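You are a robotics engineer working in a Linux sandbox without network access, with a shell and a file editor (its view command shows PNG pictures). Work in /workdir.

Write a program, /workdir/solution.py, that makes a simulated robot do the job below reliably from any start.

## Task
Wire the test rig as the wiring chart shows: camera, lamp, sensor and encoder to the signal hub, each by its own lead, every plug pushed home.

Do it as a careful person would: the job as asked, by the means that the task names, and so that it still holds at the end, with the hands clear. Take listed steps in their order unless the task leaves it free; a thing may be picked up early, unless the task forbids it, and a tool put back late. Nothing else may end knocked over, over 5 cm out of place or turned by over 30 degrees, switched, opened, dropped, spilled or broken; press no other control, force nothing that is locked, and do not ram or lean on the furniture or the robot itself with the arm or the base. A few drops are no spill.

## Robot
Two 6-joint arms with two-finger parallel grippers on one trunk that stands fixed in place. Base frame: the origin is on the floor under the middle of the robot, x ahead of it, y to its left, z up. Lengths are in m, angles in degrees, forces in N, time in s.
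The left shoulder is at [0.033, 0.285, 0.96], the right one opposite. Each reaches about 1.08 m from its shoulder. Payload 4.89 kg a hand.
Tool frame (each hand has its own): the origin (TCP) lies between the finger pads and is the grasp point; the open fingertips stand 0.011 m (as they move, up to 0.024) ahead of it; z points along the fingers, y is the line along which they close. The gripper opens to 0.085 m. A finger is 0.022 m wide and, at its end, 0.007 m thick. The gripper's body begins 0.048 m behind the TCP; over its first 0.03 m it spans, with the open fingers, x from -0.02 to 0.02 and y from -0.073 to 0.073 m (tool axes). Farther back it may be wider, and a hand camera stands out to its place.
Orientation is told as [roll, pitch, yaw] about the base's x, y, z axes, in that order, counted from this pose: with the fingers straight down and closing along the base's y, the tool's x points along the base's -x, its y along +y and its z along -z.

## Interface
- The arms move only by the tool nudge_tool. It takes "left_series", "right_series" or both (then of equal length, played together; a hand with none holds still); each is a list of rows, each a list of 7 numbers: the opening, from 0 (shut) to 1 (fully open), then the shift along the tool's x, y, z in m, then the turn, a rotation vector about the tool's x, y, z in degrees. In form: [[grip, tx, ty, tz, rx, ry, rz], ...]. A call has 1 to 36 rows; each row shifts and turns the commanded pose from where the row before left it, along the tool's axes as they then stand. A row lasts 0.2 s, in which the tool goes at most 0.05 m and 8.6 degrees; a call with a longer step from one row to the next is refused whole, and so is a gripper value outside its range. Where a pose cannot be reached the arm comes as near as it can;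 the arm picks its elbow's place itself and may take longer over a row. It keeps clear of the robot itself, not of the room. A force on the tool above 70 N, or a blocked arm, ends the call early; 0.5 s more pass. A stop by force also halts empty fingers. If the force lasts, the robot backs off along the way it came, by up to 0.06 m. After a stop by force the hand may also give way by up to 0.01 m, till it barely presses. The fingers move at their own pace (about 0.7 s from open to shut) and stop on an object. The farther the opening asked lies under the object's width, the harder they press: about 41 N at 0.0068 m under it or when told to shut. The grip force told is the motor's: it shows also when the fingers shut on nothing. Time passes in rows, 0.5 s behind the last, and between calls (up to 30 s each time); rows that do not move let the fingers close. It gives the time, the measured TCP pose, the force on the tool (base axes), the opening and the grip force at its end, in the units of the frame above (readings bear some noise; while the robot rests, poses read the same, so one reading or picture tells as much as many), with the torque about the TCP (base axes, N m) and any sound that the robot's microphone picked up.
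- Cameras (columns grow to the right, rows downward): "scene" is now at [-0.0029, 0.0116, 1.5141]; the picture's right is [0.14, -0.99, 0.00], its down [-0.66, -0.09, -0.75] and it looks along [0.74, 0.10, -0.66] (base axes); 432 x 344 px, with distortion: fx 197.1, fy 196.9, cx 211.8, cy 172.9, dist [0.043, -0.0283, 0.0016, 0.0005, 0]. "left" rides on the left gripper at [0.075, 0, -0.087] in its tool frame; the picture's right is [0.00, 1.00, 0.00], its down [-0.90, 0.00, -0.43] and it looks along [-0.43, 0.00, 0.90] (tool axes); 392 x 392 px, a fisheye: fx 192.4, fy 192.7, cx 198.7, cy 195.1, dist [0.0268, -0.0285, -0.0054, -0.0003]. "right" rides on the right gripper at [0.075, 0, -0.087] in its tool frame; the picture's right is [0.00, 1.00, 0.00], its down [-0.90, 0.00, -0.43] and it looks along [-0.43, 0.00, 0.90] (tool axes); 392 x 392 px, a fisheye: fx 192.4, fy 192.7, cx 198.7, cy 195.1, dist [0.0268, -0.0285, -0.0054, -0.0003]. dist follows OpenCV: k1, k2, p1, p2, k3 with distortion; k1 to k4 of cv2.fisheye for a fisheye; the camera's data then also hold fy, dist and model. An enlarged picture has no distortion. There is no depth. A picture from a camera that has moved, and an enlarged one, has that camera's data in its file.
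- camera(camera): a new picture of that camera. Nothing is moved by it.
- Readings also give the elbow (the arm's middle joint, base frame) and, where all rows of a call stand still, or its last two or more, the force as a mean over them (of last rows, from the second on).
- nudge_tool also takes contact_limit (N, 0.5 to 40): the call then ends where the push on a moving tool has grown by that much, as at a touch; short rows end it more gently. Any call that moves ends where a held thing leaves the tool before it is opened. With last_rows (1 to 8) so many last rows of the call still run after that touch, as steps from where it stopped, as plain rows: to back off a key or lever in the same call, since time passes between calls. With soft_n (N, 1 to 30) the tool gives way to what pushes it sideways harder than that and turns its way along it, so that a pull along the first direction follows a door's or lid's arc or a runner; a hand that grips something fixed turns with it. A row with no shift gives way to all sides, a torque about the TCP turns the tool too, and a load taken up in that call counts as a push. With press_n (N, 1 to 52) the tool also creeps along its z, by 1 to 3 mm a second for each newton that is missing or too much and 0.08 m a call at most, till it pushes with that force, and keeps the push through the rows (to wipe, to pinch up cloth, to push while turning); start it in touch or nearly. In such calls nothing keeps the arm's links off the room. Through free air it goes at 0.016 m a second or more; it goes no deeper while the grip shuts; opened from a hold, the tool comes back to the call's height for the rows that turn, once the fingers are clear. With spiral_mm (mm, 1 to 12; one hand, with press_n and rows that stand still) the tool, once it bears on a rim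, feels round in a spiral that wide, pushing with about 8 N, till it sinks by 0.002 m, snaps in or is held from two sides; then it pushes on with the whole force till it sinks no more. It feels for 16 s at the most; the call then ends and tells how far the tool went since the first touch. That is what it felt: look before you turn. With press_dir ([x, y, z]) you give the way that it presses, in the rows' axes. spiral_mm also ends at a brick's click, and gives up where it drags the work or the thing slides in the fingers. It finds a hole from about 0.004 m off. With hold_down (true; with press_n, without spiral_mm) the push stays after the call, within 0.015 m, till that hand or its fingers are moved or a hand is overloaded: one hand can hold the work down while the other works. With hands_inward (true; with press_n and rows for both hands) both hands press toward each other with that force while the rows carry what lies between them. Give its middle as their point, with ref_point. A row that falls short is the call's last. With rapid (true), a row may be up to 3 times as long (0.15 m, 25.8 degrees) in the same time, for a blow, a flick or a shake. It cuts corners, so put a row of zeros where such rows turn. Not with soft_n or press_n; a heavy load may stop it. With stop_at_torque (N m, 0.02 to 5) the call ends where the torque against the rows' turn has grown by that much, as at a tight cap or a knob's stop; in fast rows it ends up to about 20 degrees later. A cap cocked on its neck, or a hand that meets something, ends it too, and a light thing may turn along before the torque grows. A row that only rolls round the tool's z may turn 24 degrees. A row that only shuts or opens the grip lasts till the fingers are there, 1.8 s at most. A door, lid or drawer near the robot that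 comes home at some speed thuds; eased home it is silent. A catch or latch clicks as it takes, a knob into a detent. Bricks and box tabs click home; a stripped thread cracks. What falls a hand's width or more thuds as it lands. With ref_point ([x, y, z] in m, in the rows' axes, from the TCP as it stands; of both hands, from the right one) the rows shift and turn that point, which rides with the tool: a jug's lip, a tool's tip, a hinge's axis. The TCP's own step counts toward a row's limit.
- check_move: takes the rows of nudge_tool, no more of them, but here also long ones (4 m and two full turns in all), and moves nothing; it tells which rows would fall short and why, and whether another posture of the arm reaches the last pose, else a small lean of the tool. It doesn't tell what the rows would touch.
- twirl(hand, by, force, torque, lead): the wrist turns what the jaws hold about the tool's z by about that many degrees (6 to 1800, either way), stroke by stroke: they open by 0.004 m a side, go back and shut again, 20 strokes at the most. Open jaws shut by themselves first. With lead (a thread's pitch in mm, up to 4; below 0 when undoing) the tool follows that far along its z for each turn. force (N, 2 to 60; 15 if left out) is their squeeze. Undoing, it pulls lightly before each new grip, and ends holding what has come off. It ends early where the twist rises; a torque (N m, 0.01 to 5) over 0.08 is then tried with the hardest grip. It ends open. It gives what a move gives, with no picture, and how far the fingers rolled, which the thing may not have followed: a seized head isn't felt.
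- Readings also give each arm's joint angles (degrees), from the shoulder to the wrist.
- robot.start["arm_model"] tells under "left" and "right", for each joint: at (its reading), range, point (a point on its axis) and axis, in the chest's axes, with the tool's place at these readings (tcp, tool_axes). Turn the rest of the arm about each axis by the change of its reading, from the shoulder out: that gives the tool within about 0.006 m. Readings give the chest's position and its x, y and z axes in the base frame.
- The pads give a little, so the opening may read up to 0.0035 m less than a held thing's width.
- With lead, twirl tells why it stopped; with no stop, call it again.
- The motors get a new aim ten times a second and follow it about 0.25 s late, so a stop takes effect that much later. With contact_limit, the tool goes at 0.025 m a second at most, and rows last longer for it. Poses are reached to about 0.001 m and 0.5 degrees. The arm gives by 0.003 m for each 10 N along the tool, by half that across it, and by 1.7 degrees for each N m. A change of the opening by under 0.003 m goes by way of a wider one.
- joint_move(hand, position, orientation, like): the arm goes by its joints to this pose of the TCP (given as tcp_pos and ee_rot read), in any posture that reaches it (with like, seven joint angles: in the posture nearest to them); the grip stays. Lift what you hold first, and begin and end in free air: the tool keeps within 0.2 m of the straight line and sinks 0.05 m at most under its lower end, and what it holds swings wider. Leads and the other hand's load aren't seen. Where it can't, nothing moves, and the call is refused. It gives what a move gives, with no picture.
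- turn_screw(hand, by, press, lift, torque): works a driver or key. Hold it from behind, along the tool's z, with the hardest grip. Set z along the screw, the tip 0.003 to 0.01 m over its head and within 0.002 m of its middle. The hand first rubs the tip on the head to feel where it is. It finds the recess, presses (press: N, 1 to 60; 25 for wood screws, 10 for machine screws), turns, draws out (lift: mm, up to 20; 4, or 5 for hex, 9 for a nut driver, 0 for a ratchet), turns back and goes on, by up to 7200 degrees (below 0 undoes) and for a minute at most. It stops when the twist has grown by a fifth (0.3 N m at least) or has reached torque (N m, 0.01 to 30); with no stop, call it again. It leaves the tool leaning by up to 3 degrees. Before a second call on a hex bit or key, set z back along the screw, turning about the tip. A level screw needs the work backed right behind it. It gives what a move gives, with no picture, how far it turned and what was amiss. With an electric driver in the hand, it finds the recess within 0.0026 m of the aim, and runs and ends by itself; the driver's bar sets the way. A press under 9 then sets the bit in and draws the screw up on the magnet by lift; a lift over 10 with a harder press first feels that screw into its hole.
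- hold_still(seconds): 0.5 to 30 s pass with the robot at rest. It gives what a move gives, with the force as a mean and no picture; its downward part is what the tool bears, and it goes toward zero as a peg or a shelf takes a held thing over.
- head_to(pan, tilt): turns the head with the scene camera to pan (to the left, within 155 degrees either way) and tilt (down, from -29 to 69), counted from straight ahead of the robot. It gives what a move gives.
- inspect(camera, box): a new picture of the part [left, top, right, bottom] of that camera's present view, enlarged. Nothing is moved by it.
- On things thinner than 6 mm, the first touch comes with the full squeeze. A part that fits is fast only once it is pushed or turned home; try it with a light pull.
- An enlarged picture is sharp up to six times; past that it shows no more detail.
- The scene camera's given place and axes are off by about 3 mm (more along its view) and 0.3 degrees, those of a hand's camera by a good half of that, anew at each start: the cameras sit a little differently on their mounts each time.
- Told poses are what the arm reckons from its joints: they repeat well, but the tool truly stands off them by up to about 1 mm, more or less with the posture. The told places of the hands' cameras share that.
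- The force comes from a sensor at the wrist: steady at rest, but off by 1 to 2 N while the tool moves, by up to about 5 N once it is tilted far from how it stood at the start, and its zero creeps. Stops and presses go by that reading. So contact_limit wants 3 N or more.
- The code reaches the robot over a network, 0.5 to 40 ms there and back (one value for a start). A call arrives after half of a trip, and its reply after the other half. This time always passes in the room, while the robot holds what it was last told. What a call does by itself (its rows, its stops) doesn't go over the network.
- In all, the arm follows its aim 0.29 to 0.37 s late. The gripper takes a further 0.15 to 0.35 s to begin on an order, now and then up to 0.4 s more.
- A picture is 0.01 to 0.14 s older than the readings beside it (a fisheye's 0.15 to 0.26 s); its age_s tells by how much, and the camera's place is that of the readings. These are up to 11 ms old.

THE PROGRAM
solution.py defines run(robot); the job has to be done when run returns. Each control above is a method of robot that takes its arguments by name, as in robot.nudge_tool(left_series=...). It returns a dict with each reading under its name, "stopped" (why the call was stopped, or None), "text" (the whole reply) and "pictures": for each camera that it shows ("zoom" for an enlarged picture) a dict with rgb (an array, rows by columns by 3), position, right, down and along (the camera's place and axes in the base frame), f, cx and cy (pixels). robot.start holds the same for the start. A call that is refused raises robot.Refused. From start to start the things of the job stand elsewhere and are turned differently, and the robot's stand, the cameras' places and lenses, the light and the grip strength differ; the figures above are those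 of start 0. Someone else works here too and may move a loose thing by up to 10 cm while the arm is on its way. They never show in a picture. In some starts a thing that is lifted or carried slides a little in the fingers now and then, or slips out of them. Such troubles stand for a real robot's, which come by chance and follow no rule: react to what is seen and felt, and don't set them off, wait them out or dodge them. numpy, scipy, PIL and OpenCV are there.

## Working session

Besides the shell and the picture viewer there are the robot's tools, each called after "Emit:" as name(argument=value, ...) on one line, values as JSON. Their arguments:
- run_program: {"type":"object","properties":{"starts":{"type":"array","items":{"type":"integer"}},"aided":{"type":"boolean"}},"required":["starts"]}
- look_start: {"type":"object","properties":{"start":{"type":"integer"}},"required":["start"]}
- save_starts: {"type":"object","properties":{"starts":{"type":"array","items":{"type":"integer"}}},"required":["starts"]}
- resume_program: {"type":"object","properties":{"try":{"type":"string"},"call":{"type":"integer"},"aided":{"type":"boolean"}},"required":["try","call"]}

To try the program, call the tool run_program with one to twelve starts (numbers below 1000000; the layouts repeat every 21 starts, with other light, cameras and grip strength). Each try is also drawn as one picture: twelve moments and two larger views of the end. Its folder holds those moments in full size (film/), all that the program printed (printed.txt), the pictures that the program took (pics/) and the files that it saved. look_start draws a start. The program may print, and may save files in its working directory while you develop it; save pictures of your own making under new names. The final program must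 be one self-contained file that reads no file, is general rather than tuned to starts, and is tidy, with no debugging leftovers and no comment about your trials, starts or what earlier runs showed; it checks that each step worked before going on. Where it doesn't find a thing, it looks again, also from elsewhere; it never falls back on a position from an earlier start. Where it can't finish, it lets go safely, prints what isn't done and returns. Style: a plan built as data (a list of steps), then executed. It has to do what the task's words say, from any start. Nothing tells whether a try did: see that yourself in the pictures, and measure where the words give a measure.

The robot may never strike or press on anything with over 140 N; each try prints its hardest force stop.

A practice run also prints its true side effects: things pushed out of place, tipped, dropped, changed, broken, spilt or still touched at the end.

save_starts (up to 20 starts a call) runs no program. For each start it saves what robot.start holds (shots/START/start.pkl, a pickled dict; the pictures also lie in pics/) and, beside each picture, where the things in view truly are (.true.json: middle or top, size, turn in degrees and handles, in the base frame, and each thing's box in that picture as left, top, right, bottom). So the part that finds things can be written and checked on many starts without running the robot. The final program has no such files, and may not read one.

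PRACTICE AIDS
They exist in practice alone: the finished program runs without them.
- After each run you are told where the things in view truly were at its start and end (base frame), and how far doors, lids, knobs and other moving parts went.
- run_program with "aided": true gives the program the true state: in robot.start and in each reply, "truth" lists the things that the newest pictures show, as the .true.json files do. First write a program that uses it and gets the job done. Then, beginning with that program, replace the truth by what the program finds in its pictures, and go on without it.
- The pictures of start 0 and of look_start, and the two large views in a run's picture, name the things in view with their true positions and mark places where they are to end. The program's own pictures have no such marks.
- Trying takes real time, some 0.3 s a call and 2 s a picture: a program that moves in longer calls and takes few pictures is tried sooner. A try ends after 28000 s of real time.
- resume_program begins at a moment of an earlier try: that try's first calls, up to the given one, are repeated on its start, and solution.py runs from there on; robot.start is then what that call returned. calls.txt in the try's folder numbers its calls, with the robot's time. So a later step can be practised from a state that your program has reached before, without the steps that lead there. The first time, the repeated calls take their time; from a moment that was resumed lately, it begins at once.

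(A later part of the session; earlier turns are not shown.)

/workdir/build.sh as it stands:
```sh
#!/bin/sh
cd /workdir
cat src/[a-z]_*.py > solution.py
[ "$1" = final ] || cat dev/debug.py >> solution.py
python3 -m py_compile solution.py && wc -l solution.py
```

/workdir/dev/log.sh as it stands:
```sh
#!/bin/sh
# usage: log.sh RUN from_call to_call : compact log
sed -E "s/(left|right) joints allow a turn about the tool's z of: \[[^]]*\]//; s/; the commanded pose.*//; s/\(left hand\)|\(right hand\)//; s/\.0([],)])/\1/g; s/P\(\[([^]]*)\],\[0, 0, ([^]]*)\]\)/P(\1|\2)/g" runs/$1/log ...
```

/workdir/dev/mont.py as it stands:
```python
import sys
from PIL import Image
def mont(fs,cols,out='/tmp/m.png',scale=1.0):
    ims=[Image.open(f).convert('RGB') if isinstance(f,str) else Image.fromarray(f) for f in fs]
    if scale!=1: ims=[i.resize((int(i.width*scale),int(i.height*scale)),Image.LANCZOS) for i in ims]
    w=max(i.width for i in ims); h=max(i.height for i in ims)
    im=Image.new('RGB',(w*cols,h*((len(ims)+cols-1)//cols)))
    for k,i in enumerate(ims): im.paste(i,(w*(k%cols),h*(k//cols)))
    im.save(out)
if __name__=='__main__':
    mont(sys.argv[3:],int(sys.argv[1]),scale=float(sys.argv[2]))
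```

View /tmp/m.png

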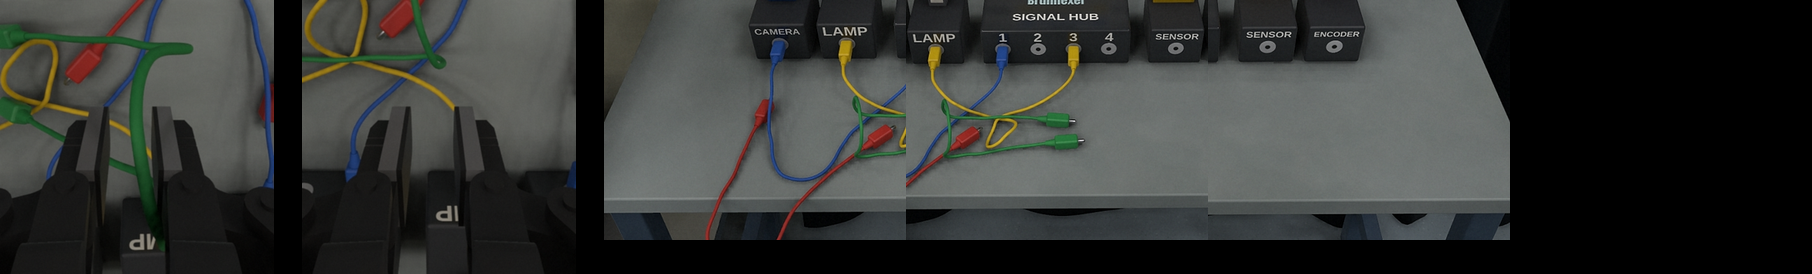

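```bash
cd /workdir && ./build.sh && rm -rf /tmp/src_v4 && cp -r src /tmp/src_v4 && python3 dev/t_plan.py 011_start3 58 yellow 011_start3 89 yellow 011_start3 176 green 011_start12 88 green 011_start12 179 red 011_start6 151 red | cut -c1-200
```

```text
1594 solution.py
011_start3 58 yellow [P([-33.0, -172.0, 7.5],[0.0, 0.0, 84.0]), P([-81.0, -171.0, 7.5],[0.0, 0.0, 84.0])] []
   5.14 Hold(c=0.00 right P([-81.0, -171.0, 7.5],[0.0, 0.0, 84.0]) t=20 hang=0.000) 1 0.1
   4.7 Hold(c=0.00 right P([-81.0, -171.0, 7.5],[0.0, 0.0, 84.0]) t=20 hang=0.000) P([-130.0, 15.0, 7.5],[0.0, 0.0, 0.0]) 0.1
   5.42 Hold(c=0.39 right P([-78.8, -219.2, 2.0],[0.0, 0.0, 84.0]) t=0 hang=0.050) [S([-79.5, 15.0, 108.5],-8.6,0.0), S([-179.5, 15.0, 31.5],-8.6,0.0)] 0.3
   3.19 Hold(c=0.06 right P([-64.3, -388.0, 2.0],[0.0, 0.0, -2.0]) t=0 hang=0.240) [S([-154.0, 68.0, 298.5],-0.1,0.0), S([-154.0, -222.0, 31.5],-0.1,0.0)] 0.7
011_start3 89 yellow [P([-176.0, 102.0, 7.5],[0.0, 0.0, -60.0])] [1]
   12.62 Hold(c=0.01 left P([-190.3, 281.3, 2.0],[0.0, 0.0, 12.9]) t=0 hang=0.000) [S([-70.6, 169.9, 199.3],12.9,0.0), S([-102.5, 305.3, 31.5],12.9,0.0)] 0.2
011_start3 176 green [P([-45.0, 76.0, 7.5],[0.0, 0.0, -60.0]), P([-94.0, 69.0, 7.5],[0.0, 0.0, -60.0])] []
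   16.91 Hold(c=5.70 right P([-94.0, 69.0, 7.5],[0.0, 0.0, -60.0]) t=20 hang=0.000) 6 0.0
   18.32 Hold(c=5.70 left P([-94.0, 69.0, 7.5],[0.0, 0.0, -60.0]) t=20 hang=0.000) P([-130.0, -75.0, 7.5],[0.0, 0.0, 0.0]) 0.1
   13.98 Hold(c=1.57 left P([-104.3, 185.5, 2.0],[0.0, 0.0, -64.0]) t=0 hang=0.130) [S([-98.0, -120.9, 188.5],-62.4,0.0), S([-188.0, 35.0, 31.5],-62.4,0.0)] 0.2
   3.53 Hold(c=0.71 left P([-171.2, 261.2, 2.0],[0.0, 0.0, 10.0]) t=0 hang=0.240) [S([-137.5, -299.1, 295.4],-18.3,25.9,-15), S([-130.0, -18.0, 31.5],-18.3,0.0)] 0.6
011_start12 88 green [P([-114.0, -9.0, 7.5],[0.0, 0.0, -124.0]), P([-69.0, -34.0, 7.5],[0.0, 0.0, -116.0])] []
   13.43 Hold(c=0.37 left P([-84.5, 32.0, 2.0],[0.0, 0.0, 66.0]) t=0 hang=0.050) [S([-79.5, -75.0, 108.5],-168.2,-0.0), S([-179.5, -75.0, 31.5],-168.2,-0.0)] 0.2
   4.19 Hold(c=2.28 left P([-65.1, 129.8, 2.0],[0.0, 0.0, 80.0]) t=0 hang=0.325) [S([-134.2, -37.0, 383.5],-90.1,0.0), S([-142.2, -403.6, 28.4],-90.1,22.4,20)] 0.5
011_start12 179 red [P([-110.0, 93.0, 7.5],[0.0, 0.0, -124.0]), P([-178.0, 152.0, 7.5],[0.0, 0.0, -140.0])] []
   13.43 Hold(c=0.37 left P([-82.1, 135.4, 2.0],[0.0, 0.0, 66.0]) t=0 hang=0.050) [S([-82.8, -177.6, 108.1],-170.6,-7.0,7), S([-179.5, -180.0, 31.5],-170.6,-0.0)] 0.2
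   3.62 Hold(c=0.44 left P([-23.0, 299.7, 2.0],[0.0, 0.0, -22.0]) t=0 hang=0.250) [S([-138.3, -344.3, 305.4],12.3,15.7,-26), S([-130.5, -53.0, 31.5],12.3,0.0)] 0.5
011_start6 151 red [P([-120.0, -207.0, 7.5],[0.0, 0.0, -100.0])] []
   5.83 Hold(c=5.70 right P([-120.0, -207.0, 7.5],[0.0, 0.0, -100.0]) t=20 hang=0.000) 7 0.0
   10.39 Hold(c=5.70 left P([-120.0, -207.0, 7.5],[0.0, 0.0, -100.0]) t=20 hang=0.000) P([-130.0, -180.0, 7.5],[0.0, 0.0, 0.0]) 0.1
   5.42 Hold(c=0.41 right P([-108.1, -162.1, 2.0],[0.0, 0.0, -98.0]) t=0 hang=0.050) [S([-79.5, -180.0, 108.5],6.8,0.0), S([-179.5, -180.0, 31.5],6.8,0.0)] 0.2
   4.54 Hold(c=0.84 right P([-150.9, 5.7, 2.0],[0.0, 0.0, 22.0]) t=0 hang=0.270) [S([-101.9, -335.7, 328.5],28.7,0.0), S([-184.7, -26.6, 31.5],28.7,0.0)] 0.5
```

Emit:
run_program(starts=[3,8,9,10,11,13,15,16,18,19], aided=true)

```text
start 3: the program ran to its end; ended at 480 s after 271 calls; force stops 0; side effects: none; picture: runs/018_start3/film.png
truly, at the start (base frame, m): blue lead middle [0.715, -0.139, 0.743]; blue plug middle [0.723, -0.007, 0.747], turned -150.0 degrees; blue plug middle [0.681, -0.031, 0.747], turned -150.0 degrees; yellow lead middle [0.764, -0.285, 0.743]; yellow plug middle [0.791, -0.159, 0.747], turned 179.0 degrees; yellow plug middle [0.743, -0.158, 0.747], turned 179.0 degrees; green lead middle [0.689, 0.199, 0.743]; green plug middle [0.725, 0.082, 0.747], turned 35.0 degrees; green plug middle [0.773, 0.095, 0.747], turned 27.0 degrees; red lead middle [0.606, 0.236, 0.742]; red plug middle [0.669, 0.125, 0.747], turned 40.0 degrees; red plug middle [0.706, 0.155, 0.747], turned 38.0 degrees; wash bowl middle [0.7, 0.62, 0.938], turned 180.0 degrees
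truly, at the end (base frame, m): blue lead middle [0.702, 0.22, 0.759]; blue plug middle [0.808, 0.091, 0.77], turned 87.0 degrees; blue plug middle [0.809, 0.275, 0.771], turned 90.0 degrees; yellow lead middle [0.692, 0.091, 0.756]; yellow plug middle [0.808, -0.01, 0.77], turned 90.0 degrees; yellow plug middle [0.809, 0.185, 0.77], turned 90.0 degrees; green lead middle [0.692, -0.047, 0.753]; green plug middle [0.808, -0.155, 0.77], turned 90.0 degrees; green plug middle [0.809, 0.04, 0.77], turned 90.0 degrees; red lead middle [0.69, -0.143, 0.754]; red plug middle [0.809, -0.245, 0.77], turned 90.0 degrees; red plug middle [0.809, -0.06, 0.77], turned 90.0 degrees; wash bowl middle [0.7, 0.62, 0.938], turned 180.0 degrees
all leads are connected as the chart shows

start 8: the program ran to its end; ended at 388 s after 218 calls; force stops 0; side effects: none; picture: runs/018_start8/film.png
truly, at the start (base frame, m): blue lead middle [0.633, -0.077, 0.743]; blue plug middle [0.704, 0.031, 0.747], turned 157.0 degrees; blue plug middle [0.66, 0.05, 0.747], turned 157.0 degrees; yellow lead middle [0.781, -0.082, 0.743]; yellow plug middle [0.801, 0.045, 0.747], turned -178.0 degrees; yellow plug middle [0.753, 0.044, 0.747], turned -178.0 degrees; green lead middle [0.751, 0.326, 0.743]; green plug middle [0.724, 0.2, 0.747], turned -2.0 degrees; green plug middle [0.772, 0.199, 0.747], turned -2.0 degrees; red lead middle [0.686, 0.25, 0.743]; red plug middle [0.659, 0.127, 0.747], turned -8.0 degrees; red plug middle [0.706, 0.121, 0.747], turned -8.0 degrees; wash bowl middle [0.7, 0.67, 0.938], turned 180.0 degrees
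truly, at the end (base frame, m): blue lead middle [0.689, 0.234, 0.755]; blue plug middle [0.809, 0.14, 0.77], turned 90.0 degrees; blue plug middle [0.808, 0.325, 0.771], turned 90.0 degrees; yellow lead middle [0.69, 0.137, 0.754]; yellow plug middle [0.809, 0.04, 0.77], turned 90.0 degrees; yellow plug middle [0.809, 0.235, 0.77], turned 90.0 degrees; green lead middle [0.698, -0.037, 0.757]; green plug middle [0.809, -0.105, 0.77], turned 90.0 degrees; green plug middle [0.809, 0.089, 0.77], turned 90.0 degrees; red lead middle [0.693, -0.083, 0.755]; red plug middle [0.808, -0.195, 0.771], turned 90.0 degrees; red plug middle [0.809, -0.01, 0.77], turned 90.0 degrees; wash bowl middle [0.7, 0.67, 0.938], turned 180.0 degrees
all leads are connected as the chart shows

start 9: the program ran to its end; ended at 467 s after 260 calls; force stops 0; side effects: none; picture: runs/018_start9/film.png
truly, at the start (base frame, m): blue lead middle [0.676, -0.124, 0.743]; blue plug middle [0.673, 0.005, 0.747], turned -167.0 degrees; blue plug middle [0.625, -0.005, 0.747], turned -167.0 degrees; yellow lead middle [0.738, -0.237, 0.744]; yellow plug middle [0.771, -0.111, 0.747], turned 176.0 degrees; yellow plug middle [0.714, -0.11, 0.75], turned 176.0 degrees; green lead middle [0.765, 0.208, 0.744]; green plug middle [0.736, 0.087, 0.747], turned -11.0 degrees; green plug middle [0.783, 0.078, 0.747], turned -11.0 degrees; red lead middle [0.744, 0.291, 0.743]; red plug middle [0.666, 0.188, 0.747], turned -27.0 degrees; red plug middle [0.709, 0.167, 0.747], turned -27.0 degrees; wash bowl middle [0.7, 0.62, 0.938], turned 180.0 degrees
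truly, at the end (base frame, m): blue lead middle [0.69, 0.188, 0.755]; blue plug middle [0.809, 0.09, 0.77], turned 90.0 degrees; blue plug middle [0.807, 0.275, 0.771], turned 90.0 degrees; yellow lead middle [0.691, 0.09, 0.754]; yellow plug middle [0.809, -0.01, 0.77], turned 90.0 degrees; yellow plug middle [0.809, 0.185, 0.77], turned 90.0 degrees; green lead middle [0.691, -0.058, 0.757]; green plug middle [0.809, -0.155, 0.77], turned 89.0 degrees; green plug middle [0.809, 0.04, 0.77], turned 90.0 degrees; red lead middle [0.689, -0.148, 0.755]; red plug middle [0.809, -0.245, 0.77], turned 90.0 degrees; red plug middle [0.809, -0.06, 0.77], turned 90.0 degrees; wash bowl middle [0.7, 0.62, 0.938], turned 180.0 degrees
all leads are connected as the chart shows

start 10: the program ran to its end; ended at 1037 s after 591 calls; force stops 0; side effects: none; picture: runs/018_start10/film.png
truly, at the start (base frame, m): blue lead middle [0.619, -0.286, 0.743]; blue plug middle [0.682, -0.173, 0.747], turned 161.0 degrees; blue plug middle [0.637, -0.158, 0.747], turned 161.0 degrees; yellow lead middle [0.721, -0.271, 0.743]; yellow plug middle [0.78, -0.157, 0.747], turned 164.0 degrees; yellow plug middle [0.734, -0.143, 0.747], turned 164.0 degrees; green lead middle [0.787, 0.172, 0.743]; green plug middle [0.733, 0.066, 0.747], turned -31.0 degrees; green plug middle [0.774, 0.041, 0.747], turned -31.0 degrees; red lead middle [0.597, 0.279, 0.741]; red plug middle [0.634, 0.155, 0.747], turned 27.0 degrees; red plug middle [0.677, 0.178, 0.747], turned 27.0 degrees; wash bowl middle [0.7, 0.62, 0.938], turned 180.0 degrees
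truly, at the end (base frame, m): blue lead middle [0.635, 0.042, 0.704]; blue plug middle [0.808, 0.089, 0.769], turned 92.0 degrees; blue plug middle [0.585, 0.028, 0.517], turned -131.0 degrees; yellow lead middle [0.71, 0.121, 0.781]; yellow plug middle [0.809, -0.01, 0.77], turned 89.0 degrees; yellow plug middle [0.809, 0.185, 0.77], turned 90.0 degrees; green lead middle [0.695, -0.046, 0.764]; green plug middle [0.809, -0.155, 0.77], turned 89.0 degrees; green plug middle [0.809, 0.04, 0.77], turned 90.0 degrees; red lead middle [0.69, -0.143, 0.758]; red plug middle [0.809, -0.245, 0.77], turned 90.0 degrees; red plug middle [0.809, -0.061, 0.77], turned 60.0 degrees; wash bowl middle [0.7, 0.62, 0.938], turned 180.0 degrees
setback: the fingers came down on something
setback: the red cable is not where it was seen
not done: the blue lead

start 11: the program ran to its end; ended at 547 s after 307 calls; force stops 0; side effects: none; picture: runs/018_start11/film.png
truly, at the start (base frame, m): blue lead middle [0.711, -0.115, 0.744]; blue plug middle [0.701, 0.013, 0.747], turned -164.0 degrees; blue plug middle [0.655, 0.0, 0.747], turned -164.0 degrees; yellow lead middle [0.757, -0.185, 0.743]; yellow plug middle [0.784, -0.059, 0.747], turned 179.0 degrees; yellow plug middle [0.736, -0.058, 0.747], turned 179.0 degrees; green lead middle [0.749, 0.263, 0.743]; green plug middle [0.745, 0.134, 0.747], turned 9.0 degrees; green plug middle [0.793, 0.142, 0.747], turned 9.0 degrees; red lead middle [0.651, 0.298, 0.743]; red plug middle [0.622, 0.172, 0.747], turned -2.0 degrees; red plug middle [0.67, 0.17, 0.747], turned -2.0 degrees; wash bowl middle [0.7, 0.62, 0.938], turned 180.0 degrees
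truly, at the end (base frame, m): blue lead middle [0.691, 0.173, 0.753]; blue plug middle [0.809, 0.089, 0.77], turned 92.0 degrees; blue plug middle [0.809, 0.275, 0.77], turned 90.0 degrees; yellow lead middle [0.692, 0.077, 0.754]; yellow plug middle [0.809, -0.01, 0.77], turned 90.0 degrees; yellow plug middle [0.809, 0.185, 0.77], turned 90.0 degrees; green lead middle [0.691, -0.063, 0.754]; green plug middle [0.808, -0.155, 0.77], turned 90.0 degrees; green plug middle [0.809, 0.04, 0.77], turned 90.0 degrees; red lead middle [0.689, -0.149, 0.755]; red plug middle [0.808, -0.245, 0.77], turned 90.0 degrees; red plug middle [0.809, -0.06, 0.77], turned 90.0 degrees; wash bowl middle [0.7, 0.62, 0.938], turned 180.0 degrees
setback: the fingers came down on something
all leads are connected as the chart shows

start 13: the program ran to its end; ended at 558 s after 327 calls; force stops 0; side effects: none; picture: runs/018_start13/film.png
truly, at the start (base frame, m): blue lead middle [0.754, -0.076, 0.744]; blue plug middle [0.835, 0.026, 0.747], turned 156.0 degrees; blue plug middle [0.791, 0.045, 0.747], turned 156.0 degrees; yellow lead middle [0.767, -0.197, 0.743]; yellow plug middle [0.798, -0.072, 0.747], turned 177.0 degrees; yellow plug middle [0.75, -0.069, 0.747], turned 177.0 degrees; green lead middle [0.831, 0.298, 0.743]; green plug middle [0.794, 0.176, 0.747], turned -11.0 degrees; green plug middle [0.841, 0.168, 0.747], turned -11.0 degrees; red lead middle [0.68, 0.175, 0.743]; red plug middle [0.665, 0.047, 0.747], turned 4.0 degrees; red plug middle [0.713, 0.051, 0.747], turned 4.0 degrees
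truly, at the end (base frame, m): blue lead middle [0.74, 0.188, 0.753]; blue plug middle [0.859, 0.09, 0.77], turned 90.0 degrees; blue plug middle [0.858, 0.275, 0.77], turned 90.0 degrees; yellow lead middle [0.741, 0.087, 0.753]; yellow plug middle [0.859, -0.01, 0.77], turned 90.0 degrees; yellow plug middle [0.859, 0.185, 0.77], turned 90.0 degrees; green lead middle [0.766, -0.269, 0.744]; green plug middle [0.753, -0.134, 0.747], turned -173.0 degrees; green plug middle [0.737, -0.158, 0.747], turned -172.0 degrees; red lead middle [0.739, -0.15, 0.754]; red plug middle [0.859, -0.245, 0.77], turned 90.0 degrees; red plug middle [0.859, -0.061, 0.77], turned 90.0 degrees; wash bowl middle [0.75, 0.62, 0.938], turned 180.0 degrees
setback: the green plug is not where it was seen
setback: the green plug is not where it was seen
setback: the green plug is not where it was seen
setback: the green plug is not where it was seen
setback: the green plug is not where it was seen
setback: the green plug is not where it was seen
setback: the green plug is not where it was seen
setback: the green plug is not where it was seen
setback: the green plug is not where it was seen
setback: the green plug is not where it was seen
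setback: the green plug is not where it was seen
setback: the green plug is not where it was seen
setback: the green plug is not where it was seen
setback: the green plug is not where it was seen
setback: the green plug is not where it was seen
setback: the green plug is not where it was seen
not done: the green lead

start 15: the program ran to its end; ended at 699 s after 415 calls; force stops 0; side effects: none; picture: runs/018_start15/film.png
truly, at the start (base frame, m): blue lead middle [0.623, -0.104, 0.743]; blue plug middle [0.708, -0.007, 0.747], turned 149.0 degrees; blue plug middle [0.666, 0.017, 0.747], turned 149.0 degrees; yellow lead middle [0.708, -0.224, 0.743]; yellow plug middle [0.755, -0.104, 0.747], turned 170.0 degrees; yellow plug middle [0.708, -0.095, 0.747], turned 170.0 degrees; green lead middle [0.754, 0.243, 0.745]; green plug middle [0.745, 0.116, 0.747], turned 7.0 degrees; green plug middle [0.795, 0.118, 0.747], turned 7.0 degrees; red lead middle [0.715, 0.258, 0.743]; red plug middle [0.633, 0.16, 0.747], turned -29.0 degrees; red plug middle [0.676, 0.136, 0.747], turned -25.0 degrees; wash bowl middle [0.7, 0.62, 0.938], turned 180.0 degrees
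truly, at the end (base frame, m): blue lead middle [0.689, 0.179, 0.754]; blue plug middle [0.809, 0.09, 0.77], turned 90.0 degrees; blue plug middle [0.808, 0.274, 0.771], turned 91.0 degrees; yellow lead middle [0.69, 0.088, 0.755]; yellow plug middle [0.809, -0.01, 0.77], turned 90.0 degrees; yellow plug middle [0.809, 0.185, 0.77], turned 90.0 degrees; green lead middle [0.634, -0.174, 0.703]; green plug middle [0.808, -0.156, 0.77], turned -88.0 degrees; green plug middle [0.59, -0.193, 0.521], turned -168.0 degrees; red lead middle [0.691, -0.163, 0.766]; red plug middle [0.808, -0.245, 0.77], turned 90.0 degrees; red plug middle [0.809, -0.061, 0.77], turned 91.0 degrees; wash bowl middle [0.7, 0.62, 0.938], turned 180.0 degrees
setback: the green cable is not where it was seen
setback: the green cable is not where it was seen
setback: the green cable is not where it was seen
setback: the green cable is not where it was seen
setback: the green cable is not where it was seen
not done: the green lead

start 16: the program ran to its end; ended at 401 s after 236 calls; force stops 0; side effects: none; picture: runs/018_start16/film.png
truly, at the start (base frame, m): blue lead middle [0.697, -0.086, 0.743]; blue plug middle [0.771, 0.019, 0.747], turned 156.0 degrees; blue plug middle [0.727, 0.039, 0.747], turned 156.0 degrees; yellow lead middle [0.731, -0.221, 0.743]; yellow plug middle [0.759, -0.096, 0.747], turned 178.0 degrees; yellow plug middle [0.711, -0.094, 0.747], turned 178.0 degrees; green lead middle [0.738, 0.281, 0.743]; green plug middle [0.728, 0.153, 0.747], turned 6.0 degrees; green plug middle [0.776, 0.158, 0.747], turned 6.0 degrees; red lead middle [0.651, 0.25, 0.743]; red plug middle [0.62, 0.125, 0.747], turned -3.0 degrees; red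 plug middle [0.668, 0.123, 0.747], turned -3.0 degrees; wash bowl middle [0.7, 0.62, 0.938], turned 180.0 degrees
truly, at the end (base frame, m): blue lead middle [0.69, 0.181, 0.752]; blue plug middle [0.809, 0.089, 0.77], turned 91.0 degrees; blue plug middle [0.809, 0.275, 0.77], turned 90.0 degrees; yellow lead middle [0.69, 0.088, 0.754]; yellow plug middle [0.809, -0.01, 0.77], turned 90.0 degrees; yellow plug middle [0.809, 0.185, 0.77], turned 90.0 degrees; green lead middle [0.69, -0.059, 0.754]; green plug middle [0.809, -0.155, 0.77], turned 90.0 degrees; green plug middle [0.809, 0.04, 0.77], turned 90.0 degrees; red lead middle [0.689, -0.146, 0.754]; red plug middle [0.809, -0.245, 0.77], turned 90.0 degrees; red plug middle [0.809, -0.06, 0.77], turned 90.0 degrees; wash bowl middle [0.7, 0.62, 0.938], turned 180.0 degrees
all leads are connected as the chart shows

start 18: the program ran to its end; ended at 352 s after 201 calls; force stops 0; side effects: none; picture: runs/018_start18/film.png
truly, at the start (base frame, m): blue lead middle [0.608, -0.266, 0.743]; blue plug middle [0.679, -0.158, 0.747], turned 158.0 degrees; blue plug middle [0.634, -0.14, 0.747], turned 158.0 degrees; yellow lead middle [0.725, -0.356, 0.743]; yellow plug middle [0.773, -0.236, 0.747], turned 169.0 degrees; yellow plug middle [0.726, -0.227, 0.747], turned 169.0 degrees; green lead middle [0.712, 0.109, 0.743]; green plug middle [0.744, -0.019, 0.747], turned 34.0 degrees; green plug middle [0.784, 0.008, 0.747], turned 34.0 degrees; red lead middle [0.613, 0.165, 0.743]; red plug middle [0.651, 0.042, 0.747], turned 28.0 degrees; red plug middle [0.694, 0.065, 0.747], turned 28.0 degrees; wash bowl middle [0.7, 0.52, 0.938], turned 180.0 degrees
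truly, at the end (base frame, m): blue lead middle [0.689, 0.086, 0.755]; blue plug middle [0.809, -0.01, 0.77], turned 90.0 degrees; blue plug middle [0.808, 0.175, 0.771], turned 88.0 degrees; yellow lead middle [0.69, -0.011, 0.754]; yellow plug middle [0.809, -0.11, 0.77], turned 90.0 degrees; yellow plug middle [0.809, 0.085, 0.77], turned 90.0 degrees; green lead middle [0.691, -0.15, 0.754]; green plug middle [0.809, -0.255, 0.77], turned 90.0 degrees; green plug middle [0.809, -0.06, 0.77], turned 90.0 degrees; red lead middle [0.689, -0.248, 0.754]; red plug middle [0.809, -0.345, 0.77], turned 90.0 degrees; red plug middle [0.808, -0.16, 0.771], turned 90.0 degrees; wash bowl middle [0.7, 0.52, 0.938], turned 180.0 degrees
all leads are connected as the chart shows

start 19: the program ran to its end; ended at 385 s after 228 calls; force stops 0; side effects: red lead a on the floor; red lead b on the floor; picture: runs/018_start19/film.png
truly, at the start (base frame, m): blue lead middle [0.76, -0.357, 0.743]; blue plug middle [0.754, -0.229, 0.747], turned -167.0 degrees; blue plug middle [0.707, -0.24, 0.747], turned -167.0 degrees; yellow lead middle [0.772, -0.202, 0.744]; yellow plug middle [0.835, -0.094, 0.747], turned 156.0 degrees; yellow plug middle [0.791, -0.074, 0.747], turned 156.0 degrees; green lead middle [0.778, 0.191, 0.743]; green plug middle [0.782, 0.062, 0.747], turned 12.0 degrees; green plug middle [0.828, 0.072, 0.747], turned 12.0 degrees; red lead middle [0.757, 0.056, 0.744]; red plug middle [0.682, -0.047, 0.747], turned -26.0 degrees; red plug middle [0.725, -0.067, 0.747], turned -26.0 degrees; wash bowl middle [0.75, 0.57, 0.938], turned 180.0 degrees
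truly, at the end (base frame, m): blue lead middle [0.812, 0.13, 0.761]; blue plug middle [0.859, 0.04, 0.77], turned 88.0 degrees; blue plug middle [0.858, 0.225, 0.771], turned 163.0 degrees; yellow lead middle [0.74, 0.034, 0.754]; yellow plug middle [0.859, -0.06, 0.77], turned 90.0 degrees; yellow plug middle [0.858, 0.134, 0.771], turned 91.0 degrees; green lead middle [0.74, -0.108, 0.755]; green plug middle [0.858, -0.205, 0.77], turned 90.0 degrees; green plug middle [0.859, -0.01, 0.771], turned 90.0 degrees; red lead middle [0.628, 0.103, 0.006]; red plug middle [0.584, -0.04, 0.007], turned 154.0 degrees; red plug middle [0.493, 0.077, 0.007], turned 118.0 degrees; wash bowl middle [0.75, 0.57, 0.938], turned 180.0 degrees
not done: the blue lead, the yellow lead, the green lead, the red lead
```

```bash
cd /workdir; cat > dev/steps.sh <<'EOF'
#!/bin/sh
# usage: steps.sh RUN [from] [to] : one line per action
dev/log.sh $1 $2 $3 | grep -E "grip_plug|grip_cable|plug_in (left|right)|lay_plug (left|right)|lay_cable (left|right) \[|seat_plug (left|right)|>>>|HOOK|pop|thud|survey_by|truly" | sed -E 's/ t=[0-9.]+//; s/lay_cable (left|right) \[(S\([^)]*\)).*/lay \2/; s/Hold\(c=([0-9.]+) (left|right)/(c=\1/; s/\.[0-9]([],|])/\1/g; s/ +#([0-9]+) (left|right) S.*heard:/#\1 heard/' | tr '\n' ';' | sed -E 's/;(#[0-9]+ (grip|survey))/\n\1/g'; echo
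EOF
chmod +x dev/steps.sh; dev/steps.sh 018_start10 0 330; ls runs/018_start10/map*.png | head -16 | xargs python3 dev/mont.py 4 0.5
```

```text
#28 grip_plug right blue P(-142, -187, 7|68) 20;#34 plug_in right blue 2
#45 grip_cable left blue (c=0.00 P(-228, 46, 2|0.4) t=0 hang=0.000);#52 lay S([-68, 75, 189],0,0)
#63 grip_cable left blue (c=0.01 P(-227, 1, 2|8.3) t=0 hang=0.000);#70 lay S([-71, 73, 199],8,0)
#81 grip_cable left blue (c=0.01 P(-226, -0, 2|10.8) t=0 hang=0.000);#88 lay S([-71, 72, 199],10,0)
#99 grip_cable left blue (c=0.02 P(-229, 4, 2|18.7) t=0 hang=0.000);#106 lay S([-71, 73, 199],18,0)
#117 grip_cable left blue (c=0.02 P(-229, 5, 2|18.7) t=0 hang=0.000);#124 lay S([-71, 73, 199],18,0)
#135 grip_cable left blue (c=0.03 P(-230, 7, 2|22.7) t=0 hang=0.000);#142 lay S([-71, 73, 199],22,0)
#153 grip_cable left blue (c=0.02 P(-230, 6, 2|18.8) t=0 hang=0.000);#160 lay S([-71, 73, 199],18,0)
#171 grip_cable left blue (c=0.02 P(-230, 6, 2|18.8) t=0 hang=0.000);#178 lay S([-71, 73, 199],18,0)
#189 grip_cable right yellow (c=0.08 P(-128, -370, 2|-14) t=0 hang=0.240);#196 lay S([-130, 8, 298],2,0)
#207 grip_plug left yellow P(-185, -78, 7|92) 20;#213 plug_in left yellow 1
#224 grip_plug left yellow P(-75, -40, 7|-12) 20;#230 plug_in left yellow 4
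#241 grip_cable left green (c=0.32 P(-37, 248, 2|-6) t=0 hang=0.250);#248 lay S([-130, -7, 308],-176,-0);       truly out {1: np.float64(-3.2)}
#259 grip_plug right green P(-105, -98, 7|68) 20;#265 plug_in right green 6;       truly out {1: np.float64(-3.2)}
#276 grip_plug left green P(-119, -104, 7|36) 20;#282 plug_in left green 3;       truly out {1: np.float64(-3.2)}
#293 grip_plug left red P(-148, 162, 7|-60) 20;#299 plug_in left red 5;       truly out {1: np.float64(-3.2)}
#310 grip_cable left red (c=0.50 P(-172, 72, 2|5.7) t=0 hang=0.000);>>> setback: the fingers came down on something;       truly out {1: np.float64(-3.2)}
#322 grip_cable left red (c=0.08 P(-121, 36, 2|-68.3) t=0 hang=0.000);>>> setback: the red cable is not where it was seen;
```

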